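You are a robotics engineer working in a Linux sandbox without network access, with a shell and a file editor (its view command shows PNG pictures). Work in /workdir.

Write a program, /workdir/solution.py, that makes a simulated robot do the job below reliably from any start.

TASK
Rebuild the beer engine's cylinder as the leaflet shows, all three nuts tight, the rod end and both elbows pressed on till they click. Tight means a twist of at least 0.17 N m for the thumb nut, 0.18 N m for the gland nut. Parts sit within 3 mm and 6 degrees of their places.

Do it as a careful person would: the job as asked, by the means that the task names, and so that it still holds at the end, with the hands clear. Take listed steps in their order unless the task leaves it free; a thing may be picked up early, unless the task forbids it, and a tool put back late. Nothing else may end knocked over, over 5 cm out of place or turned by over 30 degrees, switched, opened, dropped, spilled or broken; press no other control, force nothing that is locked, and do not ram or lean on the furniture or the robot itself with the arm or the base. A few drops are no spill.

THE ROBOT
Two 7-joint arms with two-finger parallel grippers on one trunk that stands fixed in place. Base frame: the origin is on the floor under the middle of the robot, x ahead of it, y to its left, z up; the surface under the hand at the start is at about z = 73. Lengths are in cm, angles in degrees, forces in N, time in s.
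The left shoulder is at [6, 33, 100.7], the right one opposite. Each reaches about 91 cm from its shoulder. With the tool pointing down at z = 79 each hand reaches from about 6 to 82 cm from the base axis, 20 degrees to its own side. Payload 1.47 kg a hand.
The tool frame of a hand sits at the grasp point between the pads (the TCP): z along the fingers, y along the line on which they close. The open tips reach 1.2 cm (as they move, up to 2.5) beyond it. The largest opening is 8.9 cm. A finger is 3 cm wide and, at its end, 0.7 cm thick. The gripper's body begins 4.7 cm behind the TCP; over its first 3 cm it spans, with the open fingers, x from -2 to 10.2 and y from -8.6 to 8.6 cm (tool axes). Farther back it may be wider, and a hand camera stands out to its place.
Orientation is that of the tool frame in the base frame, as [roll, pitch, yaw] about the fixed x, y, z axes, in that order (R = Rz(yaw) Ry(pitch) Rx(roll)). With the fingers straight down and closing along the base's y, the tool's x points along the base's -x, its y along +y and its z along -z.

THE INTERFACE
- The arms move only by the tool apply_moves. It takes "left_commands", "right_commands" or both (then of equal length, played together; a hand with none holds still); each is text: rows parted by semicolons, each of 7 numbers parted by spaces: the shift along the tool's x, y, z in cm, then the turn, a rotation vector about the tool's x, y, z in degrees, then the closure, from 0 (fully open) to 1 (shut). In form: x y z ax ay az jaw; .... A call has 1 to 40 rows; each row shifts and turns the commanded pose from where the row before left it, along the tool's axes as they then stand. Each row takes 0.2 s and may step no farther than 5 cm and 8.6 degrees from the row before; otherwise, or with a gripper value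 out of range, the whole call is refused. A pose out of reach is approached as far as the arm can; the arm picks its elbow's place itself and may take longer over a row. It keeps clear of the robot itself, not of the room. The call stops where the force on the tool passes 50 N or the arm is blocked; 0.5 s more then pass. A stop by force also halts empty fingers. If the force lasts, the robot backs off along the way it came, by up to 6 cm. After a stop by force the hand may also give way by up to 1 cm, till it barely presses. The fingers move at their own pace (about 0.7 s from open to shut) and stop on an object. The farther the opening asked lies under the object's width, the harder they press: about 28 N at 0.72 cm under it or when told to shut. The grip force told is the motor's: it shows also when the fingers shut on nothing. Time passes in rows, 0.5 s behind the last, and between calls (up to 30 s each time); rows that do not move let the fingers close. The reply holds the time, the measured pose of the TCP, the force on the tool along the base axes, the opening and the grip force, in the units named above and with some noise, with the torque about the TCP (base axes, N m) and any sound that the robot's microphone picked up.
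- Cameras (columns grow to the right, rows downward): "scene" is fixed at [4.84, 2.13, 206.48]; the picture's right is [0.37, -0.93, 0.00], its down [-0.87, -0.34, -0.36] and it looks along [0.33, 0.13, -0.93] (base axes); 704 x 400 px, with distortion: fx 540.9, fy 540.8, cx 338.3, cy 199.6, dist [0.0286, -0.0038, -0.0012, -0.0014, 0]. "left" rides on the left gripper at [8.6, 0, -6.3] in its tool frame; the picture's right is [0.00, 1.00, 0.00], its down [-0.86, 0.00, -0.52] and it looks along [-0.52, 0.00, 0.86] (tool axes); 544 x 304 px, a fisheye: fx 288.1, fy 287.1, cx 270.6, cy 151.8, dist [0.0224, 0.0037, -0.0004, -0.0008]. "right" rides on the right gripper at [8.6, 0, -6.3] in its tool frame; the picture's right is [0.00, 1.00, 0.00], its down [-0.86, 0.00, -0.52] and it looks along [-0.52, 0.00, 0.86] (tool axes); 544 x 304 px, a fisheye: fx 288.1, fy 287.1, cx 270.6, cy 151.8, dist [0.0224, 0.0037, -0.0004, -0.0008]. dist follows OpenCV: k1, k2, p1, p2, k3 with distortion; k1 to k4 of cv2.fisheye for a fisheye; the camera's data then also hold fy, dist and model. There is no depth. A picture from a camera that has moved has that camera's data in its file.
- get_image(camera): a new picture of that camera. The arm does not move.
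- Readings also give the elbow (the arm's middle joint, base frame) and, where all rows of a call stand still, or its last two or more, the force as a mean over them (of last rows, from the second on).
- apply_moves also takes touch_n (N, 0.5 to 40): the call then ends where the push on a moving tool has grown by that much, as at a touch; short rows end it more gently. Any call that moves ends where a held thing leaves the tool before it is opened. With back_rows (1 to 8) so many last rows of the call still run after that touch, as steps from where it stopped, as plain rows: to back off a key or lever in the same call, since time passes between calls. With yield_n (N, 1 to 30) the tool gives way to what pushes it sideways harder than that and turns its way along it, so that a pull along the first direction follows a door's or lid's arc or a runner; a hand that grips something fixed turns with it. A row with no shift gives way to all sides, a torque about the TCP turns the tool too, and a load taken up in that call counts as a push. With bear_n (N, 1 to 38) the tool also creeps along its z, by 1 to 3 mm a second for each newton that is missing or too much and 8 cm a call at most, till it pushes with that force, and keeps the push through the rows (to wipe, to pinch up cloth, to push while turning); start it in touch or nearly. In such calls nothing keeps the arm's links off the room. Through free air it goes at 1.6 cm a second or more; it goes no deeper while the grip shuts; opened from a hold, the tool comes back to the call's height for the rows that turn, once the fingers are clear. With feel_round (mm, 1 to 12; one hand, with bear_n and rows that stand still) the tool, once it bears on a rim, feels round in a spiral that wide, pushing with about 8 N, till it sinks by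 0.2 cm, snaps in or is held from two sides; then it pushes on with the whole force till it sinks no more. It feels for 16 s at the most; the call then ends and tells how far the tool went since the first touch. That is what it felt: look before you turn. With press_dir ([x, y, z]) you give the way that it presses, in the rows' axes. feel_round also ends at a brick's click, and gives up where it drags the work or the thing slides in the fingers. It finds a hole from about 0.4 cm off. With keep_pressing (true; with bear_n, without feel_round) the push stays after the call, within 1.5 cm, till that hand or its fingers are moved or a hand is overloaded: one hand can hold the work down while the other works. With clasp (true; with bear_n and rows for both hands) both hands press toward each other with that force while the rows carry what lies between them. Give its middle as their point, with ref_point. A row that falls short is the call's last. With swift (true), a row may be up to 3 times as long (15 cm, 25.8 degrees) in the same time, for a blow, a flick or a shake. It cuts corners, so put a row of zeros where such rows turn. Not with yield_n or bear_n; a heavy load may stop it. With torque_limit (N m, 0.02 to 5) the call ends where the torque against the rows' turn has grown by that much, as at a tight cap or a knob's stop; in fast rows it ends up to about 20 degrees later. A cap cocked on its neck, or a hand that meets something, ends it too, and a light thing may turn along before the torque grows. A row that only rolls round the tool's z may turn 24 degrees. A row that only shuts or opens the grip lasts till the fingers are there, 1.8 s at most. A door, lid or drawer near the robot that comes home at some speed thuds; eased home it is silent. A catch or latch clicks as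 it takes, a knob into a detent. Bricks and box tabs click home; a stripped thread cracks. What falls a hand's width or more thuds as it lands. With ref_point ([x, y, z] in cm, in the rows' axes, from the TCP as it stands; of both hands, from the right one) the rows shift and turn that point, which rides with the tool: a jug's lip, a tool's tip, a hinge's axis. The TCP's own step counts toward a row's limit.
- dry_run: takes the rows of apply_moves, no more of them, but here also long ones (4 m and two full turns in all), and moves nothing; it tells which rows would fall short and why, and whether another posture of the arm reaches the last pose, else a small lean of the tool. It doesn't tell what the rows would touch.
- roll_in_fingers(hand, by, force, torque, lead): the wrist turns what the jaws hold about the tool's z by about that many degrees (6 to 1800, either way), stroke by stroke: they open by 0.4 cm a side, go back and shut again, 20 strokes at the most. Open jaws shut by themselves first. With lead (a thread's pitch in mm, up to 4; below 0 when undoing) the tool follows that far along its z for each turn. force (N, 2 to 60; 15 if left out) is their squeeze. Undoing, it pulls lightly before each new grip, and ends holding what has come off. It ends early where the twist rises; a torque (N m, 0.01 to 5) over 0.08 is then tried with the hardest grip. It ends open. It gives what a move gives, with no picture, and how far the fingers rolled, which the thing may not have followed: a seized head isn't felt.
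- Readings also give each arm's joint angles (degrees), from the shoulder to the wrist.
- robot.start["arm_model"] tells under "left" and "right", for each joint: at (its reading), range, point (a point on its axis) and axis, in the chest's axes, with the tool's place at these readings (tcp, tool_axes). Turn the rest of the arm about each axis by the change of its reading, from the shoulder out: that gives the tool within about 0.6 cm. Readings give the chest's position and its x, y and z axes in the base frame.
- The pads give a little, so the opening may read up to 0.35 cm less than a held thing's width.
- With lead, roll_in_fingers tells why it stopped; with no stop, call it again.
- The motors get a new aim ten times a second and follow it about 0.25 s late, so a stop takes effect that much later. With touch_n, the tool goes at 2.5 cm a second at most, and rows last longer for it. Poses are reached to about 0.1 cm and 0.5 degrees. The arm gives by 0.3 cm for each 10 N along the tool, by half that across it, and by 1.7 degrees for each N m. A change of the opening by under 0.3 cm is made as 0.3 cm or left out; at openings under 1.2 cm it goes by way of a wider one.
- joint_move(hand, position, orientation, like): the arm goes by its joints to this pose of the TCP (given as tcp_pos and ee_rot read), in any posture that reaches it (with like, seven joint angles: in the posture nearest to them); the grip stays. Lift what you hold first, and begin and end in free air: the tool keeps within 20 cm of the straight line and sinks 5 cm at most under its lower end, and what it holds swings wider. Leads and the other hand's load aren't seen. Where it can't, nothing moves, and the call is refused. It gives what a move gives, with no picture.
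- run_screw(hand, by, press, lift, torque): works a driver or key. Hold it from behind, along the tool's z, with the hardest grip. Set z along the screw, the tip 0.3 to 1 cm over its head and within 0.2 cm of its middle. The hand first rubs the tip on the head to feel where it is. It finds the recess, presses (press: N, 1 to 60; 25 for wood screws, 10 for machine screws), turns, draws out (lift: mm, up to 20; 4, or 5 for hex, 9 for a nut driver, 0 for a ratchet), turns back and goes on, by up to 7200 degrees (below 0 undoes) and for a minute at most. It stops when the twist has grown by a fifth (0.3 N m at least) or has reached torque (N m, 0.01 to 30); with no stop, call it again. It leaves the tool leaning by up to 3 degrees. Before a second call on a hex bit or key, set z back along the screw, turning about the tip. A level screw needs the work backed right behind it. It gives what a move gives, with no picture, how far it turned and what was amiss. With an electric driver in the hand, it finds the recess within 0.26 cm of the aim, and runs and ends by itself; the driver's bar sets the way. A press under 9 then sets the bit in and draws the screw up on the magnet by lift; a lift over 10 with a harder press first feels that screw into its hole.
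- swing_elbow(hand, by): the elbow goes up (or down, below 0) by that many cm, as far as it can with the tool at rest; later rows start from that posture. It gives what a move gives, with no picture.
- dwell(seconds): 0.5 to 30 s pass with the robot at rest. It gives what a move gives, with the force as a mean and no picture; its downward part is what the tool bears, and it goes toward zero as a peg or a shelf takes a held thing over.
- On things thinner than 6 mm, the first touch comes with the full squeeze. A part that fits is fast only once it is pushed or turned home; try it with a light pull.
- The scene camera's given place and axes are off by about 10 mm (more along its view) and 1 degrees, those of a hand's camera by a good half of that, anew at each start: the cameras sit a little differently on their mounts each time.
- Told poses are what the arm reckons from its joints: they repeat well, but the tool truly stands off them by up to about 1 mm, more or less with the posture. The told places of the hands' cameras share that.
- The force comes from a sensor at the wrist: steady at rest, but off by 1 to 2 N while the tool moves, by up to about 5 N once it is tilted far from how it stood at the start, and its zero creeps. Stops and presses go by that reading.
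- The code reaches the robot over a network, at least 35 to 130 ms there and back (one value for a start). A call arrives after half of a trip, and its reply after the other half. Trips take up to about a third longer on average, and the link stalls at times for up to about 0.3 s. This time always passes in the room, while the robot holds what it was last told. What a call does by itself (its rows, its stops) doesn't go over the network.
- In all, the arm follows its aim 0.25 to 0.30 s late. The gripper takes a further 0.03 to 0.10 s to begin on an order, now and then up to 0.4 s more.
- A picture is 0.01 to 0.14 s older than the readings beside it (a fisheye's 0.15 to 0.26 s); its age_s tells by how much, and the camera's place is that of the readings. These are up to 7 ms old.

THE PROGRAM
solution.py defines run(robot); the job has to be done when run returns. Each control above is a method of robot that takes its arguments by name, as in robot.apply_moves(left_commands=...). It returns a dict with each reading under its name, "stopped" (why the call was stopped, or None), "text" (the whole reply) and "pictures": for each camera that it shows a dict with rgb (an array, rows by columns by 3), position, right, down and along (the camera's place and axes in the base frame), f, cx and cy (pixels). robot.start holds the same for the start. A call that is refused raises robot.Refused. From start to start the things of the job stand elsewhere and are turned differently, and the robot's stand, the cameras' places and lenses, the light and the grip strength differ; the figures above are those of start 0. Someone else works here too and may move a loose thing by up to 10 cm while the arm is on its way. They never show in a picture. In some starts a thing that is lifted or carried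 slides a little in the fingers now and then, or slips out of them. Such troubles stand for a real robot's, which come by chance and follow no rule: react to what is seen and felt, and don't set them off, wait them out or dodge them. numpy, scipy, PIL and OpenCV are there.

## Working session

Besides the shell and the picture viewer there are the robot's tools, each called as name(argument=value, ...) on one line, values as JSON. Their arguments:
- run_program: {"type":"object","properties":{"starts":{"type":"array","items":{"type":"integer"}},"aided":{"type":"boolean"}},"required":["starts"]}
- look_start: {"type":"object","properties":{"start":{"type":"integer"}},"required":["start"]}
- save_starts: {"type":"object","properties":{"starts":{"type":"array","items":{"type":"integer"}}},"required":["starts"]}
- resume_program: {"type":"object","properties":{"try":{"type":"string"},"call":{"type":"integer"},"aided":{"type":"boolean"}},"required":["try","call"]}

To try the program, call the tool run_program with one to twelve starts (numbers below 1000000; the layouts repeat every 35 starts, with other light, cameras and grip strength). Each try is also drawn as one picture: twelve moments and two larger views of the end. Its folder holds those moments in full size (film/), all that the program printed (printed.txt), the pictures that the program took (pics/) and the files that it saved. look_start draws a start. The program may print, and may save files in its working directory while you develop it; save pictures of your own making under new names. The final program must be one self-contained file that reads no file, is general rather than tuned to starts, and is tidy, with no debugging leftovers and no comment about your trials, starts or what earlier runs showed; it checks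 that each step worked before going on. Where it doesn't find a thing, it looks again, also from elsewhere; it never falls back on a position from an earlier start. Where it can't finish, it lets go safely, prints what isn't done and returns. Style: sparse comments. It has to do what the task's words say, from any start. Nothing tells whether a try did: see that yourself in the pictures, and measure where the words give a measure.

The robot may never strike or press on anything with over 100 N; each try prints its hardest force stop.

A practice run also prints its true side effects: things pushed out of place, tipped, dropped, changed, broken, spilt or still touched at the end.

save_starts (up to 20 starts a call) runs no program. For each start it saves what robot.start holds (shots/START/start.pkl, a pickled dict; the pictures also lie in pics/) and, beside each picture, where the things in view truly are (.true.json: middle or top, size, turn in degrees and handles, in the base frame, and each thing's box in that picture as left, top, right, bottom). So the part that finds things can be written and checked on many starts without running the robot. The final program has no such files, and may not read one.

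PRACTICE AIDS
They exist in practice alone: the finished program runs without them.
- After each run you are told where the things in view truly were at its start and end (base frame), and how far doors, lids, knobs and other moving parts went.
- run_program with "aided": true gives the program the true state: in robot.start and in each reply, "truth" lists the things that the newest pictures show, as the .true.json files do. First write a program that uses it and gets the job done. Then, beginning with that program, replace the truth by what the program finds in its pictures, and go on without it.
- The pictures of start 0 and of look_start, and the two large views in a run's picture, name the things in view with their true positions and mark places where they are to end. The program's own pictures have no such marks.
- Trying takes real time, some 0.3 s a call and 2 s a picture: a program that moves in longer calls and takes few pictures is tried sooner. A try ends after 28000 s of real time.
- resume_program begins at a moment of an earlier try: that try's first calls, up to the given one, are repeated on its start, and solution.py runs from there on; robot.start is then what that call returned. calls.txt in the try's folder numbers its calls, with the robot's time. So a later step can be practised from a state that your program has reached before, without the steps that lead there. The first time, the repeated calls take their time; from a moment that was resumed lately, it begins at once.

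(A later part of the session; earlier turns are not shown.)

```bash
cd /workdir && cat src/a_geom.py src/b_shot.py src/c_models.py
```

```text
"""Rebuilds the beer engine's cylinder. Lengths in cm, angles in degrees, base frame."""
import math
from contextlib import suppress
from itertools import islice, product

import cv2
import numpy as np
from scipy.spatial.distance import cdist
from scipy.spatial.transform import Rotation

HANDS = ("left", "right")
UP = np.array([0.0, 0.0, 1.0])
DOWN = np.diag([-1.0, 1.0, -1.0])
WIDEST = 8.88
CAMERA = np.array([8.6, 0.0, -6.3])
GIVE = np.array([0.015, 0.015, 0.03])


class Trouble(Exception):
    """A step did not work."""


# ---------------------------------------------------------------- frames

def turn(v):
    return cv2.Rodrigues(np.radians(np.asarray(v, float)))[0]


def turn_of(R):
    return Rotation.from_matrix(R).as_rotvec(degrees=True)


def frame(p=(0, 0, 0), R=None):
    T = np.eye(4)
    T[:3, 3] = p
    if R is not None:
        T[:3, :3] = R
    return T


def shift(x=0.0, y=0.0, z=0.0):
    return frame((x, y, z))


def spin(x=0.0, y=0.0, z=0.0):
    return frame(R=turn((x, y, z)))


def above(T, by):
    return shift(z=by) @ T


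def inv(T):
    return frame(-T[:3, :3].T @ T[:3, 3], T[:3, :3].T)


def carry(T, P):
    return np.asarray(P, float) @ T[:3, :3].T + T[:3, 3]


def carry_all(poses, p):
    return poses[:, :3, :3] @ np.asarray(p, float) + poses[:, :3, 3]


def nudged(T, d):
    """T shifted by d[:3] and turned about its own origin by d[3:6], both in the outer axes."""
    return frame(T[:3, 3] + d[:3], turn(d[3:6]) @ T[:3, :3])


def unit(v):
    v = np.asarray(v, float)
    return v / (np.linalg.norm(v, axis=-1, keepdims=True) + 1e-12)


def norm(v):
    return float(np.linalg.norm(v))


def wrap(a):
    return (a + 180.0) % 360.0 - 180.0


def heading(v):
    return math.degrees(math.atan2(v[1], v[0]))


def between(a, b):
    return math.degrees(math.acos(np.clip(unit(a) @ unit(b), -1, 1)))


def swing(a, b):
    """The shortest turn that takes direction a to direction b."""
    axis = np.cross(a, b)
    if norm(axis) < 1e-9:
        axis = np.cross(a, (0.3, 0.5, 0.8))
    return turn(unit(axis) * between(a, b))


def apart(A, B):
    return norm(A[:2, 3] - B[:2, 3])


# ---------------------------------------------------------------- solids

class Lathe:
    """A solid of revolution about its z; outline and bore are lists of (z, radius)."""

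    def __init__(self, outline, bore=None, at=None, rims=None):
        self.outline = np.array(outline, float)
        self.bore = None if bore is None else np.array(bore, float)
        self.at = np.eye(4) if at is None else at
        self.back = inv(self.at)
        mouths = [] if bore is None else [bore[0], bore[-1]]
        self.rims = list(outline) + mouths if rims is None else rims

    def depth(self, P):
        """Roughly the distance of the points from the solid; below zero inside it."""
        x, y, z = np.moveaxis(carry(self.back, P), -1, 0)
        r = np.hypot(x, y)
        side = r - np.interp(z, *self.outline.T)
        if self.bore is not None:
            side = np.maximum(side, np.interp(z, *self.bore.T) - r)
        ends = np.maximum(self.outline[0, 0] - z, z - self.outline[-1, 0])
        return np.where((side > 0) & (ends > 0), np.hypot(side, ends), np.maximum(side, ends))

    def edges(self, eye, step):
        ex, ey, ez = carry(self.back, eye)
        P, T = [], []
        for z, r in self.rims:
            a = np.linspace(0, 2 * np.pi, max(16, int(6.3 * r / step)), endpoint=False)
            c, s = np.cos(a), np.sin(a)
            P.append(np.stack([r * c, r * s, z + 0 * a], 1))
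            T.append(np.stack([-s, c, 0 * a], 1))
        for (z0, r0), (z1, r1) in zip(self.outline, self.outline[1:]):
            if z1 - z0 < 0.05:
                continue
            k = (r0 + (r1 - r0) / (z1 - z0) * (ez - z0)) / (math.hypot(ex, ey) + 1e-9)
            if abs(k) >= 1:
                continue
            n = max(1, int((z1 - z0) / step))
            t = (np.arange(n)[:, None] + 0.5) / n
            for a in math.atan2(ey, ex) + math.acos(k) * np.array([1, -1]):
                p0 = np.array([r0 * math.cos(a), r0 * math.sin(a), z0])
                p1 = np.array([r1 * math.cos(a), r1 * math.sin(a), z1])
                P.append(p0 + t * (p1 - p0))
                T.append(np.tile(unit(p1 - p0), (n, 1)))
        if not P:
            return np.zeros((0, 3)), np.zeros((0, 3))
        return carry(self.at, np.vstack(P)), np.vstack(T) @ self.at[:3, :3].T


class Box:
    def __init__(self, low, high):
        self.low, self.high = np.array(low, float), np.array(high, float)

    def depth(self, P):
        d = np.maximum(self.low - P, P - self.high)
        return np.linalg.norm(np.maximum(d, 0), axis=-1) + np.minimum(d.max(-1), 0)

    def edges(self, eye, step):
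        P, T = [], []
        for i in range(3):
            j, k = (i + 1) % 3, (i + 2) % 3
            n = max(1, int((self.high[i] - self.low[i]) / step))
            for a in (self.low[j], self.high[j]):
                for b in (self.low[k], self.high[k]):
                    p = np.empty((n, 3))
                    p[:, i] = self.low[i] + (np.arange(n) + 0.5) / n * (self.high[i] - self.low[i])
                    p[:, j], p[:, k] = a, b
                    P.append(p)
                    T.append(np.tile(np.eye(3)[i], (n, 1)))
        return np.vstack(P), np.vstack(T)


class Mouth:
    """The round edge of a hole in a face whose normal is z."""

    def __init__(self, x, y, z, r):
        self.ring = Lathe([(z, r), (z, r)], at=shift(x, y), rims=[(z, r)])

    def depth(self, P):
        return np.full(P.shape[:-1], 1e3)

    def edges(self, eye, step):
        return self.ring.edges(eye, step / 2)


class Wire:
    """A straight edge by itself."""

    def __init__(self, a, b):
        self.a, self.b = np.array(a, float), np.array(b, float)

    def edges(self, eye, step):
        n = max(1, int(norm(self.b - self.a) / step))
        return self.a + (np.arange(n)[:, None] + 0.5) / n * (self.b - self.a), np.tile(unit(self.b - self.a), (n, 1))


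def depth_in(solids, P):
    return np.min([s.depth(P) for s in solids], axis=0)


RAY_STEPS = np.cumsum(np.linspace(0.06, 0.6, 26))


def hidden(solids, P, eye, far=0.0):
    """Which points the solids hide from the eye; beyond the first few cm, up to far, roughly."""
    steps = np.r_[RAY_STEPS, np.arange(RAY_STEPS[-1] + 0.7, far, 0.9)]
    depth = depth_in(solids, P[:, None] + unit(eye - P)[:, None] * steps[:, None])
    return (depth < np.where(steps > RAY_STEPS[-1], 0.25, -0.015)).any(1)


def screened(screens, P, eye):
    """Which points lie behind one of the screens, pairs of solids and pose."""
    behind = np.zeros(len(P), bool)
    for solids, pose in screens if len(P) else ():
        back = inv(pose)
        behind |= hidden(solids, carry(back, P), carry(back, eye), min(norm(eye - P.mean(0)), 28))
    return behind


# ---------------------------------------------------------------- pictures

class Shot:
    """A picture, with the told place of its camera and of the tool that carries it."""

    def __init__(self, picture, mount, tool=None, opening=WIDEST):
        self.rgb = np.ascontiguousarray(picture["rgb"])
        self.smooth = cv2.GaussianBlur(self.rgb.astype(np.float32), (0, 0), 0.6)
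        axes = np.stack([picture[k] for k in ("right", "down", "along")], 1)
        u, _, v = np.linalg.svd(axes)
        self.told = frame(picture["position"], u @ v)
        self.mount, self.tool, self.opening = mount, tool, opening
        self.focal = np.array([picture["f"], picture.get("fy", picture["f"])])
        self.centre = np.array([picture["cx"], picture["cy"]])
        self.dist = np.array(picture.get("dist", [0] * 5), float)
        self.fisheye = picture.get("model") == "fisheye"
        self.size = np.array(self.rgb.shape[1::-1])
        self.blind = np.zeros(self.rgb.shape[:2], np.uint8)
        if tool is not None:
            self.mask_fingers()

    def place(self, mount=None):
        m = self.mount if mount is None else mount
        return self.told @ frame(m[:3], turn(m[3:]))

    def lens(self, Q):
        x, y, z = np.moveaxis(Q, -1, 0)
        k = self.dist
        if self.fisheye:
            r = np.hypot(x, y) + 1e-12
            t = np.arctan2(r, z)
            s = t * (1 + t * t * (k[0] + t * t * (k[1] + t * t * (k[2] + t * t * k[3])))) / r
            s = np.where(t < 1.45, s, 9 / r)
            return self.centre + self.focal * np.stack([x * s, y * s], -1)
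        z = np.maximum(z, 0.8 * np.hypot(x, y) + 1e-9)
        x, y = x / z, y / z
        q = x * x + y * y
        s = 1 + q * (k[0] + q * (k[1] + q * k[4]))
        return self.centre + self.focal * np.stack([x * s + 2 * k[2] * x * y + k[3] * (q + 2 * x * x),
                                                    y * s + k[2] * (q + 2 * y * y) + 2 * k[3] * x * y], -1)

    def pixel(self, P):
        return self.lens(carry(inv(self.place()), P))

    def ray(self, uv):
        uv = np.asarray(uv, float)
        K = np.array([[self.focal[0], 0, self.centre[0]], [0, self.focal[1], self.centre[1]], [0, 0, 1]])
        undo = cv2.fisheye.undistortPoints if self.fisheye else cv2.undistortPoints
        n = undo(uv.reshape(-1, 1, 2), K, self.dist).reshape(-1, 2)
        return unit(np.c_[n, np.ones(len(n))] @ self.place()[:3, :3].T).reshape(uv.shape[:-1] + (3,))

    def at_height(self, uv, z):
        eye, d = self.place()[:3, 3], self.ray(uv)
        return eye + d * (z - eye[2]) / np.minimum(d[..., 2:], -1e-3)

    def mask_fingers(self):
        self.blind[:] = 0
        for corners in finger_hulls(self.opening):
            t = np.linspace(0, 1, 5)[:, None, None, None]
            dense = (corners[:, None] * t + corners[None] * (1 - t)).reshape(-1, 3)
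            uv = self.pixel(carry(self.tool, dense))
            cv2.fillConvexPoly(self.blind, cv2.convexHull(np.round(uv).astype(np.int32)), 1)
        grow = 5 if self.mount.any() else 45
        self.blind = cv2.dilate(self.blind, np.ones((grow, grow), np.uint8))

    def mask_sheet(self, pose, low, high):
        """Leaves out what an upright rectangle (in the yz plane of pose) covers."""
        Y, Z = np.meshgrid(np.linspace(low[0], high[0], 16), np.linspace(low[1], high[1], 12))
        uv = self.pixel(carry(pose, np.stack([0 * Y, Y, Z], -1)))
        for quad in np.stack([uv[:-1, :-1], uv[1:, :-1], uv[1:, 1:], uv[:-1, 1:]], 2).reshape(-1, 4, 2):
            if np.ptp(quad, axis=0).max() < 200:
                cv2.fillConvexPoly(self.blind, np.round(quad).astype(np.int32), 1)

    def sees(self, uv, border=2):
        inside = ((uv >= border) & (uv <= self.size - 1 - border)).all(-1)
        u, v = np.moveaxis(np.clip(np.round(uv), 0, self.size - 1).astype(int), -1, 0)
        return inside & (self.blind[v, u] == 0)


def sample(image, uv):
    flat = uv.reshape(len(uv), -1, 2).astype(np.float32)
    out = cv2.remap(image, flat[..., 0], flat[..., 1], cv2.INTER_LINEAR, borderMode=cv2.BORDER_REPLICATE)
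    return out.reshape(uv.shape[:-1] + image.shape[2:])


def tip_reach(opening):
    """How far the finger tips stand beyond the TCP."""
    return math.sqrt(5.5 ** 2 - (opening / 2 - 0.9) ** 2) - 2.99


def finger_hulls(opening):
    tip, half = tip_reach(opening), opening / 2
    pad = [(x, half + y, tip - z) for x in (-1.6, 1.6) for y, z in ((0, 0), (0.75, 0), (0, 4.0), (1.35, 4.0))]
    link = [(x, half + y, tip - z) for x in (-1.6, 1.6) for y, z in ((0.2, 3.6), (1.8, 3.6), (-1, 7), (3.6, 6.5))]
    return [np.array(h) * (1, side, 1) for h in (pad, link) for side in (-1, 1)]


# ---------------------------------------------------------------- fitting models to edges

class Sight:
    """A body in a shot. relative(x) gives the body's pose in the camera's axes for parameters x."""

    def __init__(self, shot, solids, relative, screens=(), clear=False, masked=True):
        self.shot, self.image, self.solids, self.relative = shot, shot.smooth, solids, relative
        self.screens, self.clear, self.masked = screens, clear, masked

    def outline(self, x):
        shot, T = self.shot, self.relative(x)
        eye = inv(T)[:3, 3]
        step = max(0.08, 3.0 * norm(eye) / shot.focal[0])
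        parts = [s.edges(eye, step) for s in self.solids]
        P, tangent = np.vstack([p for p, _ in parts]), np.vstack([t for _, t in parts])
        uv = shot.lens(carry(T, P))
        keep = shot.sees(uv, 3) if self.masked else ((uv > 3) & (uv < shot.size - 4)).all(1)
        P, tangent, uv = P[keep], tangent[keep], uv[keep]
        keep = np.ones(len(P), bool)
        if len(P) and not self.clear:
            keep &= ~hidden(self.solids, P, eye)
        keep[keep] = ~screened(self.screens, carry(shot.place() @ T, P[keep]), shot.place()[:3, 3])
        self.P, tangent, self.uv = P[keep], tangent[keep], uv[keep]
        self.along = unit(shot.lens(carry(T, self.P + 0.01 * tangent)) - self.uv)
        self.normal = self.along[:, ::-1] * (1, -1)

    def profiles(self, reach):
        """The strength of the colour step at half-pixel offsets across each outline point."""
        offsets = np.arange(-reach - 1, reach + 1.01, 0.5)
        line = self.uv[:, None] + offsets[:, None] * self.normal[:, None]
        colour = sum(sample(self.image, line + k * self.along[:, None]) for k in (-1, 0, 1)) / 3
        step = np.linalg.norm(colour[:, 2:] - colour[:, :-2], axis=2)
        return offsets[1:-1], step, step / (colour[:, 1:-1].mean(2) + 40)

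    def match(self, x, reach):
        self.outline(x)
        if not len(self.P):
            self.target, self.weight = self.uv, np.zeros(0)
            return
        offsets, step, contrast = self.profiles(reach)
        a, b, c = step[:, :-2], step[:, 1:-1], step[:, 2:]
        offsets, contrast = offsets[1:-1], contrast[:, 1:-1]
        merit = ((b >= a) & (b > c)) * np.sqrt(contrast) * np.exp(-0.6 * (offsets / reach) ** 2)
        i, j = np.arange(len(b)), merit.argmax(1)
        a, b, c = a[i, j], b[i, j], c[i, j]
        offset = offsets[j] + 0.25 * np.clip((c - a) / (2 * b - a - c + 1e-6), -1, 1)
        self.target = self.uv + offset[:, None] * self.normal
        self.weight = (merit[i, j] > 0) * np.clip((contrast[i, j] - 0.025) / 0.08, 0, 1)

    def misses(self, x):
        return ((self.shot.lens(carry(self.relative(x), self.P)) - self.target) * self.normal).sum(1)


class Fit:
    """Gauss-Newton on the edges of several sights, with a Gaussian prior of the given spread."""

    def __init__(self, sights, start, spread, reaches=(5, 4, 3, 2, 2, 1.5), centre=None, matched=False):
        x, spread = np.array(start, float), np.array(spread, float)
        centre = x.copy() if centre is None else np.array(centre, float)
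        free = np.flatnonzero(spread > 0)
        stiff = 1 / spread[free] ** 2
        for reach in reaches:
            for s in () if matched else sights:
                s.match(x, reach)
            weight = np.concatenate([s.weight for s in sights])
            miss = np.concatenate([s.misses(x) for s in sights])
            J = np.stack([np.concatenate([s.misses(x + 1e-3 * np.eye(len(x))[k]) for s in sights]) - miss
                          for k in free], 1) * 1e3
            d = np.zeros(len(free))
            for scale in (0.6, 0.4, 0.3, 0.3):
                w = 0.5 * weight / (1 + ((miss + J @ d) / (scale * reach)) ** 2) ** 2
                H = (J.T * w) @ J + np.diag(stiff)
                d = -np.linalg.solve(H, (J.T * w) @ miss + stiff * (x - centre)[free])
            x[free] += d
        self.x, self.count = x, len(miss)
        self.error = np.zeros(len(x))
        self.error[free] = np.sqrt(np.diag(np.linalg.inv(H)))
        self.shares = [float(np.mean(s.weight * (abs(s.misses(x)) < 0.9))) if len(s.weight) else 0.0 for s in sights]
        self.share = float(np.mean(weight * (abs(miss + J @ d) < 0.9))) if len(miss) else 0.0


# ---------------------------------------------------------------- the things of the job
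# The bottom end's frame lies on the bench under the cylinder's axis, with the IN tab toward -x.

BENCH = 73.0
PLATE_TOP, SEAT, TIE_TOP, TIE_APART = 0.6, 3.05, 17.65, 5.0
INLET_X, OUTLET_X = -5.82, -4.6
BARREL_TALL, TOP_THICK, BOSS_TOP, PISTON_TALL = 11.75, 1.3, 4.3, 21.0
STEM, BLOCK_TOP, BLOCK_X = 1.07, 2.2, -19.97


def tube(tall, outer, inner):
    return [Lathe([(0, outer), (tall, outer)], [(0, inner), (tall, inner)])]


def elbow(stem):
    return [Lathe([(0, stem - 0.1), (0.15, stem), (STEM, stem), (STEM + 0.01, 0.89), (3.12, 0.89), (3.29, 0.72)],
                  rims=[(0, stem - 0.1), (STEM + 0.01, 0.89), (3.29, 0.72)]),
            Lathe([(0.8, 0.47), (1.95, 0.47), (2.38, 0.36)], at=shift(z=2.5) @ spin(y=-90), rims=[(2.38, 0.36)])]


BALL = [(2.9 + 0.73 * math.sin(t), 0.73 * math.cos(t)) for t in (-0.9, -0.45, 0, 0.45, 0.9, 1.35)]
BOTTOM_END = [Box((-8.65, -7.9, 0), (6.3, 7.9, 0.55)), Box((-3.75, -6.27, 0.55), (3.75, 6.27, SEAT)),
              Box((-7.4, -1.6, 0.55), (-3.75, 1.6, SEAT)), Mouth(INLET_X, 0, SEAT, 0.66), Mouth(0, 0, SEAT, 0.52),
              *[Lathe([(SEAT, 0.28), (TIE_TOP, 0.28)], at=shift(y=y)) for y in (-TIE_APART, TIE_APART)]]
BLOCK = [Box((-2.25, -8, 0), (2.25, 8, BLOCK_TOP)), Mouth(0, 0, BLOCK_TOP, 0.65),
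         Mouth(0, 6, BLOCK_TOP, 0.5), Mouth(0, -6, BLOCK_TOP, 0.5)]
TOWER = [Lathe([(3.2, 2.9), (15.1, 2.9)]), Box((-3.1, -6.3, 15.1), (3.1, 6.3, 18.3)), Box((-7, -1.5, 15.1), (-3.1, 1.5, 18.7)),
         Lathe([(18.3, 1.7), (20.4, 1.7), (20.41, 0.5), (24.2, 0.5)])]
LEAFLET = [Box((0, -21.15, 0), (0.05, 21.15, 30))]
LEAFLET_LEAN = 28.4
SHAPES = {
    "barrel seal": tube(0.62, 2.94, 2.48),
    "inlet valve": [Lathe([(0, 0.42), (1.35, 0.42), (1.36, 0.95), (1.55, 1.15), (1.65, 1.12), (1.66, 0.71),
                           (2.75, 0.71), (2.86, 0.6)], rims=[(0, 0.42), (1.55, 1.15), (2.8, 0.68)])],
    "barrel": [Lathe([(0, 2.42), (0.6, 2.42), (0.61, 2.69), (11.08, 2.69), (11.09, 2.42), (BARREL_TALL, 2.42)],
                     [(0, 2.17), (BARREL_TALL, 2.17)],
                     rims=[(0, 2.42), (11.08, 2.69), (BARREL_TALL, 2.42), (BARREL_TALL, 2.17)])],
    "piston": [Lathe([(0, 2.02), (2.65, 2.02), (2.66, 0.5), (20.82, 0.5), (PISTON_TALL, 0.33)])],
    "piston flap": tube(0.8, 1.69, 0.57),
    "top end": [Box((-3.1, -6.3, 0), (3.1, 6.3, TOP_THICK)), Box((-6, -1.5, 0), (-3.1, 1.5, TOP_THICK)),
                Mouth(OUTLET_X, 0, TOP_THICK, 0.5), Mouth(0, TIE_APART, TOP_THICK, 0.35),
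                Mouth(0, -TIE_APART, TOP_THICK, 0.35), Mouth(0, 0, BOSS_TOP, 0.97),
                Lathe([(TOP_THICK, 1.28), (BOSS_TOP, 1.28)])],
    "thumb nut": [Lathe([(0, 0.87), (0.4, 0.87), (0.41, 1.23), (1.63, 1.23), (1.78, 1.12)], [(0, 0.32), (1.78, 0.32)],
                        rims=[(0, 0.87), (0.41, 1.23), (1.72, 1.17), (1.78, 0.32)])],
    "rod seal": tube(1.0, 0.88, 0.58),
    "gland nut": [Lathe([(0, 1.68), (1.85, 1.68), (1.98, 1.6)], [(0, 1.3), (1.5, 1.3), (1.51, 0.57), (1.98, 0.57)],
                        rims=[(0, 1.68), (1.92, 1.64), (1.98, 0.57)])],
    "rod end": [Lathe([(0, 0.94), (1.55, 0.94), (1.9, 0.44)] + BALL, [(0, 0.58), (1.2, 0.55), (1.21, -1)],
                      rims=[(0, 0.94), (1.55, 0.94), (0, 0.6)])],
    "inlet elbow": elbow(0.6),
    "outlet elbow": elbow(0.44),
}


def skin(solids, gap=0.6):
    """Balls (x, y, z, radius) that stand for the solids in checks of clearance."""
    balls = []
    for s in solids:
        if isinstance(s, Box):
            ticks = [np.linspace(a, b, max(2, round((b - a) / gap / 1.3) + 1)) for a, b in zip(s.low, s.high)]
            P = np.stack(np.meshgrid(*ticks), -1).reshape(-1, 3)
            P = P[((P == s.low) | (P == s.high)).any(1)]
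            balls.append(np.c_[P, np.zeros(len(P))])
        elif isinstance(s, Lathe):
            z0, z1 = s.outline[[0, -1], 0]
            heights = np.r_[np.linspace(z0, z1, int((z1 - z0) / gap) + 2), s.outline[1:-1, 0]]
            for z in np.unique(heights.round(2)):
                r = np.interp(z, *s.outline.T)
                if r < 0.52 and z0 + r < z < z1 - r:
                    P = np.array([[0, 0, z, r]])
                else:
                    a = np.linspace(0, 2 * np.pi, max(6, int(6.3 * r / gap)), endpoint=False)
                    P = np.stack([r * np.cos(a), r * np.sin(a), z + 0 * a, 0 * a], 1)
                balls.append(np.c_[carry(s.at, P[:, :3]), P[:, 3]])
    return np.vstack(balls)


class Thing:
    def __init__(self, name, solids=None, pose=None, gap=0.6):
        self.name, self.pose = name, pose
        self.solids = SHAPES[name] if solids is None else solids
        self.skin = skin(self.solids, gap)
        self.middle = (self.skin[:, :3].min(0) + self.skin[:, :3].max(0)) / 2
        spots = np.random.default_rng(0).uniform(self.skin[:, :3].min(0), self.skin[:, :3].max(0), (6000, 3))
        self.core = spots[depth_in(self.solids, spots) < -0.1][:80]
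        self.round = name not in ("top end", "inlet elbow", "outlet elbow")
        self.loose, self.lost, self.seat = solids is None, False, None
        self.faint = 0.17 if name == "barrel" else 0.3

    def balls(self, pose=None):
        return np.c_[carry(self.pose if pose is None else pose, self.skin[:, :3]), self.skin[:, 3]]

    def variants(self, pose, step=15):
        """The poses that look the same as this one; of a lying part only the one with its x upward."""
        if not self.round:
            return [pose]
        if abs(pose[2, 2]) < 0.6:
            return [pose @ spin(z=heading(pose[2]))]
        return [pose @ spin(z=yaw) for yaw in range(0, 360, step)]

    def flip(self):
        """Swaps the ends of a part that is the same either way up."""
        if self.name in ("barrel seal", "barrel", "piston flap", "rod seal"):
            self.pose = self.pose @ shift(z=2 * self.middle[2]) @ spin(y=180)

    @property
    def tilt(self):
        return between(self.pose[:3, 2], UP)

    @property
    def centre(self):
        return carry(self.pose, self.middle)


# ---------------------------------------------------------------- the hand's own shape

FINGER_EDGES = [Wire(np.multiply(a, (1, side, 1)), np.multiply(b, (1, side, 1))) for side in (1, -1) for a, b in (
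    ((-1.457, 4.44, -0.58), (-1.457, 4.44, 0.82)), ((-1.1, 4.44, 1.08), (1.0, 4.44, 1.08)),
    ((1.345, 4.72, 1.219), (1.345, 5.06, 1.219)), ((1.45, 5.222, 0.12), (1.45, 5.222, 1.02)))]


def slab(P, low, high):
    d = np.maximum(np.array(low) - P, P - np.array(high))
    return np.linalg.norm(np.maximum(d, 0), axis=-1) + np.minimum(d.max(-1), 0)


def rod_depth(P, a, b, radius):
    ab = b - a
    t = np.clip(((P - a) * ab).sum(-1, keepdims=True) / (ab * ab).sum(-1, keepdims=True), 0, 1)
    return np.linalg.norm(P - a - t * ab, axis=-1) - radius


def finger_depth(P, opening):
    P = np.stack([P[..., 0], abs(P[..., 1]), P[..., 2]], -1)
    tip, half = tip_reach(opening), opening / 2
    return np.minimum(slab(P, (-1.6, half, tip - 1.4), (1.6, half + 0.7, tip)),
                      slab(P, (-1.6, half, tip - 4), (1.6, half + 1.3, tip - 1.2)))


def body_depth(P, opening):
    """Distance of points in the tool's axes from all of the hand behind the finger pads."""
    x, y, z = P[..., 0], abs(P[..., 1]), P[..., 2]
    P = np.stack([x, y, z], -1)
    tip, half = tip_reach(opening), opening / 2
    knuckle = 5.2 + 0.385 * opening
    links = np.maximum(slab(P, (-1.5, min(half + 0.2, 1.4), -8.5), (1.5, knuckle, tip - 3.8)),
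                       0.62 * (y - half - 1.8) + 0.78 * (z - tip + 3.8))
    thick = np.interp(z, (-15, -4.7), (3.75, 2.3))
    body = slab(np.stack([abs(x) - thick, y, z], -1), (-9, -9, -15.5), (0, 5.1, -4.6))
    wrist = np.maximum(np.hypot(x, y) - np.interp(z, (-19, -15), (4.6, 4.0)), np.maximum(z + 15, -29 - z))
    camera = rod_depth(P, np.array([8.7, 0, -7.3]), np.array([9.3, 0, -8.2]), 1.9)
    bracket = rod_depth(P, np.array([3.0, 0, -12.2]), np.array([9, 0, -8.5]), 0.8)
    return np.min([links, body, wrist, camera, bracket, slab(P, (-5.7, -1, -11.7), (0, 1.7, -8))], axis=0)


def hand_corners(opening):
    """Balls at the hand's outermost places, behind the finger pads."""
    balls = [(8.7, 0, -7.3, 1.9), (9.3, 0, -8.2, 1.9), (0, 0, -19, 4.6), (0, 0, -24.7, 4.8)]
    for y in (-1, 1):
        balls += [(-2.3, 5.1 * y, -4.6, 0), (2.3, 5.1 * y, -4.6, 0), (-5.7, 1.7 * y, -8, 0),
                  (0, (4.4 + 0.385 * opening) * y, -5, 0.9)]
    return np.array(balls)
```

```bash
cd /workdir && cat src/d_arm.py src/e_hand.py
```

```text
# ---------------------------------------------------------------- arms

def lean_and_yaw(T):
    """A tool's orientation as a lean away from straight down (rotation vector) after a yaw."""
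    lean = swing(-UP, T[:3, 2])
    return turn_of(lean), heading(lean.T @ T[:3, 1]) - 90


def tool_pose(p, yaw, lean=(0, 0, 0)):
    return frame(p, turn(lean) @ turn((0, 0, yaw)) @ DOWN)


def glide(A, B, laps=0, step=4.0, degrees=8.0):
    """Poses from A (left out) to B; laps adds whole turns of yaw to the short way round."""
    (lean_a, yaw_a), (lean_b, yaw_b) = lean_and_yaw(A), lean_and_yaw(B)
    sweep = wrap(yaw_b - yaw_a) + 360 * laps
    arc = math.hypot(sweep, norm(lean_b - lean_a)) + 0.3 * min(abs(sweep), norm(lean_b - lean_a))
    n = max(1, math.ceil(norm(B[:3, 3] - A[:3, 3]) / step), math.ceil(arc / degrees))
    return [tool_pose(A[:3, 3] + t * (B[:3, 3] - A[:3, 3]), yaw_a + t * sweep, lean_a + t * (lean_b - lean_a))
            for t in np.arange(1, n + 1) / n]


class Chain:
    """Kinematics of one arm, for many postures at once."""

    def __init__(self, model, chest):
        self.zero = np.array(model["at"], float)
        self.range = np.array(model["range"], float)
        self.points = carry(chest, model["point"])
        self.axes = unit(np.array(model["axis"], float) @ chest[:3, :3].T)
        u, _, v = np.linalg.svd(np.array(model["tool_axes"], float).T)
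        self.tool = chest @ frame(model["tcp"], u @ v)
        self.cross = np.array([np.cross(np.eye(3), a) for a in self.axes])
        self.shoulder = self.points[0]

    def forward(self, q):
        a = np.radians(q - self.zero)[..., None, None]
        turns = np.eye(3) + np.sin(a) * self.cross + (1 - np.cos(a)) * (self.cross @ self.cross)
        R, t = np.tile(np.eye(3), (len(q), 1, 1)), np.zeros((len(q), 3))
        points, axes = [], []
        for i in range(7):
            points.append(R @ self.points[i] + t)
            axes.append(R @ self.axes[i])
            R = R @ turns[:, i]
            t = points[-1] - R @ self.points[i]
        T = np.tile(np.eye(4), (len(q), 1, 1))
        T[:, :3, :3], T[:, :3, 3] = R @ self.tool[:3, :3], R @ self.tool[:3, 3] + t
        return T, np.stack(points, 1), np.stack(axes, 1)

    def solve(self, goals, rounds=30):
        """Elbow-up postures for the goals, and how far they fall short. The last joint is not limited."""
        goals = np.array(goals).reshape(-1, 4, 4)
        wrist = goals[:, :3, 3] - 24.7 * goals[:, :3, 2] - self.shoulder
        q = np.tile([0.0, 10.0, 0.0, 100.0, 0.0, 70.0, 0.0], (len(goals), 1))
        sense = self.axes[0][2]
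        straight = self.forward(q[:1])[0][0, :3, 3] - self.shoulder
        q[:, 0] = sense * wrap(np.degrees(np.arctan2(wrist[:, 1], wrist[:, 0])) - heading(straight))
        moving = [0, 1, 3, 4, 5]
        for _ in range(rounds):
            T, points, axes = self.forward(q)
            z = T[:, :3, 2]
            miss = np.c_[(goals[:, :3, 3] - T[:, :3, 3]) / 25, goals[:, :3, 2] - z]
            J = np.concatenate([np.cross(axes, T[:, None, :3, 3] - points) / 25, np.cross(axes, z[:, None])], 2)
            J = J[:, moving]
            d = np.degrees(np.linalg.solve(J @ J.transpose(0, 2, 1) + 2e-3 * np.eye(5), J @ miss[..., None]))[..., 0]
            q[:, moving] += d / np.maximum(1, abs(d).max(1, keepdims=True) / 20)
            q = np.clip(q, np.maximum(self.range[:, 0], [-170, -110, 0, 22, -120, -80, 0]), self.range[:, 1])
            if abs(d).max() < 0.05:
                break
        T, _, axes = self.forward(q)
        x, want = T[:, :3, 0], goals[:, :3, 0]
        q[:, 6] = np.degrees(np.arctan2((np.cross(x, want) * axes[:, 6]).sum(1), (x * want).sum(1)))
        short = np.linalg.norm(goals[:, :3, 3] - T[:, :3, 3], axis=1)
        return q, short + 25 * np.linalg.norm(goals[:, :3, 2] - T[:, :3, 2], axis=1)

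    def ease(self, q, short):
        """At least 1 where postures are well inside what the arm can do, below 0 where they are not."""
        room = np.minimum(q - self.range[:, 0], self.range[:, 1] - q)
        return np.min([1 - short / 0.15 + 9 * (short < 0.05), (q[:, 3] - 30) / 14, (q[:, 5] - 6) / 14,
                       (room[:, 6] - 8) / 20, (room[:, [0, 1, 3, 5]].min(1) - 10) / 15,
                       (115 - abs(q[:, 4])) / 20], axis=0)


class Hand:
    """One arm with its gripper and camera."""

    def __init__(self, cell, name, model, chest):
        self.cell, self.name = cell, name
        self.side = 1 if name == "left" else -1
        self.chain = Chain(model, chest)
        self.asked = WIDEST
        self.mount = np.zeros(6)
        self.base = None
        self.held, self.way, self.grip, self.clasp = None, None, None, 0.0
        self.idle_force, self.idle_twist = np.zeros(3), 0.0
        self.missed = []
        self.aim = self.pose

    def reading(self, what):
        return np.array(self.cell.reply[f"{self.name}_{what}"], float)

    @property
    def pose(self):
        return frame(self.reading("tcp_pos"),
                     Rotation.from_euler("xyz", self.reading("ee_rot"), degrees=True).as_matrix())

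    @property
    def opening(self):
        return float(self.reading("opening"))

    @property
    def force(self):
        return self.reading("mean force" if f"{self.name}_mean force" in self.cell.reply else "wrist_force")

    @property
    def push(self):
        return self.force - self.idle_force

    @property
    def other(self):
        return next(h for h in self.cell.hands if h is not self)

    def shoot(self):
        picture = self.cell.call("get_image", camera=self.name)["pictures"][self.name]
        return Shot(picture, self.mount, self.pose, self.opening)

    # ---- moving

    def row(self, D=np.eye(4), opening=None):
        opening = self.asked if opening is None else opening
        return [*D[:3, 3], *turn_of(D[:3, :3]), float(np.clip(1 - opening / WIDEST, 0, 1))]

    def play(self, rows, **how):
        """Plays rows and keeps an estimate of the commanded pose, which is steadier than the readings."""
        for i in range(0, len(rows), 40):
            text = "; ".join(" ".join(f"{v:.4f}" for v in row) for row in rows[i:i + 40])
            reply = self.cell.call("apply_moves", **{f"{self.name}_commands": text}, **how)
            for row in rows[i:i + 40]:
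                self.aim = self.aim @ frame(row[:3], turn(row[3:6]))
            ended = reply["stopped"] or "out of reach" in reply["text"]
            miss, push = inv(self.aim) @ self.pose, self.push @ self.aim[:3, :3]
            miss[:3, 3] -= GIVE * (push - np.clip(push, -2, 2)) * (not ended)
            share = 1 if ended or "bear_n" in how or norm(miss[:3, 3]) > 0.25 else 0.35
            self.aim = self.aim @ frame(share * miss[:3, 3], turn(share * turn_of(miss[:3, :3])))
            if ended:
                break
        return reply

    def rows(self, poses, start, opening=None):
        """Rows through the poses. The robot rounds shifts to 0.01 cm, so the rest is carried along."""
        rows = []
        for T in poses:
            D = inv(start) @ T
            D[:3, 3] = D[:3, 3].round(2)
            rows.append(self.row(D, opening))
            start = start @ D
        return rows

    def follow(self, poses, still=0, **how):
        return self.play(self.rows(poses, self.aim) + [self.row()] * still, **how)

    def go(self, goal, step=2.0, still=1, **how):
        reply = self.follow(glide(self.aim, goal, step=step), still, **how)
        if self.came_free(reply):
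            reply = self.follow(glide(self.aim, goal, step=step), still, **how)
        return reply

    def came_free(self, reply):
        """Whether a move ended only because the empty fingers left something that they had touched."""
        return self.held is None and "left the tool" in (reply["stopped"] or "")

    def slide(self, by, step=0.5, still=0, **how):
        """Shifts the commanded pose along a straight line given in the base frame."""
        return self.go(frame(by) @ self.aim, step, still, **how)

    def jaws(self, opening):
        self.asked = float(np.clip(opening, 0, WIDEST))
        return self.play([self.row()])

    def off(self, goal):
        D = inv(self.pose) @ goal
        return norm(D[:3, 3]), norm(turn_of(D[:3, :3]))

    def settle(self, goal, within=0.06):
        for _ in range(3):
            self.go(goal)
            shifted, turned = self.off(goal)
            if shifted < within and turned < 0.6:
                break

    def tare(self):
        self.play([self.row()] * 3)
        self.idle_force, self.idle_twist = self.force, self.reading("moment")[2]

    def relax(self):
        """Takes back the strain of a push."""
        for _ in range(8):
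            if norm(self.push) < 3:
                break
            self.slide(self.push * (0.012, 0.012, 0.022), 1.0, still=2)

    def holds(self):
        return self.opening > self.clasp - 0.3 and self.reading("grasp_force") > 1

    def check_hold(self):
        if self.held and not self.holds():
            raise Trouble(f"the {self.held.name} has left the fingers")

    # ---- planning

    def clearance(self, poses, opening, balls, postures=None, load=None, fingers=True):
        """For each pose, how far hand, arm and load (balls in the tool's axes) keep from the balls and the floor."""
        poses = np.array(poses).reshape(-1, 4, 4)
        corners = hand_corners(opening)
        room = ((poses[:, 2, :3] @ corners[:, :3].T + poses[:, 2, 3:]) - corners[:, 3]).min(1) - self.cell.floor
        for i, T in enumerate(poses):
            P = carry(inv(T), balls[:, :3])
            near = (np.hypot(P[:, 0], P[:, 1]) < 14 + balls[:, 3]) & (abs(P[:, 2] + 13) < 19 + balls[:, 3])
            if near.any():
                d = body_depth(P[near], opening)
                if fingers:
                    d = np.minimum(d, finger_depth(P[near], opening))
                room[i] = min(room[i], (d - balls[near, 3]).min())
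            if load is not None:
                near = ((P > load[:, :3].min(0) - 3) & (P < load[:, :3].max(0) + 3)).all(1)
                if near.any():
                    d = cdist(P[near], load[:, :3]) - balls[near, 3:] - load[:, 3]
                    room[i] = min(room[i], d.min() - 0.15)
        tall = balls[(balls[:, 2] > BENCH + 8) & ((np.arange(len(balls)) % 2 == 0) | (balls[:, 3] > 1))]
        if postures is not None:
            _, points, axes = self.chain.forward(postures)
            for a, b, radius in self.links(poses, points, axes):
                room = np.minimum(room, np.minimum(a[:, 2], b[:, 2]) - radius - BENCH)
                if len(tall):
                    d = rod_depth(tall[None, :, :3], a[:, None], b[:, None], radius) - tall[:, 3]
                    room = np.minimum(room, d.min(1))
        return np.minimum(room, 3.0)

    @staticmethod
    def links(poses, points, axes):
        wrist, elbow = points[:, 5], points[:, 3]
        return [(carry_all(poses, (0, 0, -24.7)), wrist, 4.8),
                (wrist - 3 * axes[:, 5], wrist + 3 * axes[:, 5], 5.5),
                (wrist, wrist + 0.3 * (elbow - wrist), 7.0),
                (wrist + 0.3 * (elbow - wrist), elbow, 8.5)]

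    def column(self):
        """Balls round this arm's shoulder and what carries it."""
        return np.array([(*(self.chain.shoulder + z * UP), 11.0) for z in (4, -3, -10, -17, -24)])

    def bulk(self):
        """Balls round this hand and arm, for the other hand to keep clear of."""
        T, points, axes = self.chain.forward(self.reading("joint angles")[None])
        balls = [(*carry(T[0], p), 7.5) for p in ((0, 0, -3), (5, 0, -8), (0, 0, -12), (0, 0, -20))]
        for a, b, radius in self.links(T, points, axes) + [(points[:, 0], points[:, 3], 9.0)]:
            balls += [(*(a[0] + t * (b[0] - a[0])), radius) for t in (0, 0.33, 0.67, 1)]
        return np.vstack([balls, self.column()])

    def obstacles(self, skip=()):
        return np.vstack([self.cell.balls(list(skip) + [self.held]), self.other.bulk()])

    def load(self):
        if self.held is None:
            return None
        balls = self.held.balls(self.grip)
        return balls[::1 + len(balls) // 250]

    def passable(self, path, balls, margin):
        poses = [self.aim] + path
        q, short = self.chain.solve(poses)
        roll = np.unwrap(q[:, 6], period=360)
        now = self.reading("joint angles")[6]
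        roll += 360 * round((now - roll[0]) / 360)
        roll += (now - roll[0]) * np.linspace(1, 0, len(roll))
        if (abs(roll) > max(168, abs(now) + 1)).any() or (short[1:] > max(0.25, short[0])).any():
            return False
        if (abs(np.diff(q[:, 4])) > 45).any():
            return False
        dense = [T for A, B in zip(poses, poses[1:]) for T in glide(A, B, step=2.1)]
        tips = np.array([T[2, 3] + T[2, 2] * tip_reach(self.opening) - 1.6 * abs(T[2, 0]) for T in dense])
        load = self.load()
        if load is not None:
            tips = np.minimum(tips, [carry(T, load[:, :3])[:, 2].min() for T in dense])
        if (tips - self.cell.floor < min(margin, tips[0] - self.cell.floor, tips[-1] - self.cell.floor) - 0.1).any():
            return False
        if self.clearance(poses[1:], self.opening, balls[:0], q[1:]).min() < margin:
            return False
        for part in (slice(2, None, 4), slice(None)):
            if len(dense[part]) and self.clearance(dense[part], self.opening, balls, load=load).min() < margin:
                return False
        tall = balls[balls[:, 2] > BENCH + 8]
        return self.clearance(poses[1:], self.opening, tall, q[1:]).min() >= margin

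    def routes(self, goal):
        """Chains of way points to the goal, the plainest first."""
        start = self.aim
        low = min(start[2, 3], goal[2, 3])
        headroom = self.cell.headroom() if self.held is None and apart(start, goal) > 8 else 0

        def raised(T, z, pull=0.0):
            p = T[:3, 3].copy()
            p[2] = max(p[2], z)
            p[:2] += pull * unit(self.chain.shoulder[:2] - p[:2])
            return frame(p, T[:3, :3])

        if self.held and goal[2, 3] > start[2, 3] + 6:
            for lift, gap, aside in product((0, 3), (8, 11, 15), (0, 50, -50)):
                beside = frame(goal[:3, 3] + gap * turn((0, 0, aside)) @ unit((start - goal)[:3, 3] * (1, 1, 0)), goal[:3, :3])
                if gap < apart(start, goal):
                    yield [above(start, lift), above(beside, start[2, 3] + lift - goal[2, 3]), beside]
        if low > headroom:
            yield []
        levels = np.r_[low + 1.5, low + 3, BENCH + np.array([9, 14, 20, 26, 32, 38, 44, 50])]
        heights = np.sort(levels[levels > max(low, headroom)])
        for z in heights:
            yield [raised(start, z), raised(goal, z)]
        for pull in (8, 16, -8):
            for z in heights[:-1]:
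                yield [raised(start, z), raised(goal, z, pull), raised(goal, z)]
                yield [raised(start, z), raised(start, z, pull), raised(goal, z, pull), raised(goal, z)]
                yield [raised(start, z - 6), raised(start, z, pull), raised(goal, z, pull), raised(goal, z - 6)]
        chance = np.random.default_rng(0)
        for _ in range(150):
            ways = []
            for T in (start, goal):
                z = T[2, 3] + chance.uniform(0, 14)
                lean, yaw = lean_and_yaw(T)
                p = raised(T, z + chance.uniform(0, 14), chance.uniform(-6, 18))[:3, 3]
                p[:2] += chance.normal(0, 6, 2)
                ways.append([raised(T, z), tool_pose(p, yaw + chance.normal(0, 20), lean * chance.uniform(0, 1.1))])
            yield ways[0] + ways[1][::-1]

    def plan(self, goal, skip=(), margin=1.6):
        balls = self.obstacles(skip)
        ends = [self.pose, goal]
        tight = self.clearance(ends, self.opening, balls, self.chain.solve(ends)[0], self.load())
        margin = min(margin, tight.min() - 0.08)
        for ways in self.routes(goal):
            stops = [self.aim] + ways + [goal]
            widest = int(np.argmax([apart(A, B) for A, B in zip(stops, stops[1:])]))
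            for laps in (0, 1, -1):
                path = [T for i, (A, B) in enumerate(zip(stops, stops[1:]))
                        if not np.allclose(A, B) or i == widest for T in glide(A, B, laps * (i == widest))]
                if self.passable(path, balls, margin):
                    return path
        return None

    def travel(self, goal, skip=()):
        """Goes to the goal along a way that keeps clear of everything known."""
        for _ in range(3):
            path = self.plan(goal, skip)
            if path is None:
                break
            reply = self.follow(path, still=2)
            shifted, turned = self.off(goal)
            self.check_hold()
            if reply["stopped"] and not self.came_free(reply):
                raise Trouble(f"the {self.name} hand was stopped on its way: {reply['stopped']}")
            self.idle_force = self.reading("wrist_force")
            if shifted < 0.6 and turned < 2:
                return
        self.missed.append(goal)
        raise Trouble(f"the {self.name} hand finds no way to {goal[:3, 3].round()}")

    def park(self):
        p = np.r_[self.chain.shoulder[:2] + (24, 10 * self.side), BENCH + 37]
        if norm(self.pose[:3, 3] - p) > 3:
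            self.travel(tool_pose(p, 110 * self.side))
        if self.held is None and self.opening < 1:
            self.jaws(3)

    def viewpoints(self, target, ranges, yaws, pitches, aim=0.0):
        """Poses that show the target, aim degrees from the picture's middle toward the fingers; with their room."""
        ray = turn((0, -31.1 - aim, 0)) @ UP
        keys = [(d, yaw, pitch) for d in ranges for yaw in yaws for pitch in pitches]
        poses = []
        for d, yaw, pitch in keys:
            R = (tool_pose((0, 0, 0), yaw) @ spin(y=pitch))[:3, :3]
            poses.append(frame(target - R @ (CAMERA + d * ray), R))
        q, short = self.chain.solve(poses)
        ease = self.chain.ease(q, short)
        good = np.flatnonzero(ease > 0.3)
        if not len(good):
            return []
        room = self.clearance([poses[i] for i in good], self.opening, self.obstacles(), q[good], self.load())
        return [(keys[i], poses[i], min(ease[i], 1)) for i, r in zip(good, room) if r > 1.8
                and poses[i][2, 3] - 3.2 > self.cell.floor + 1]
```

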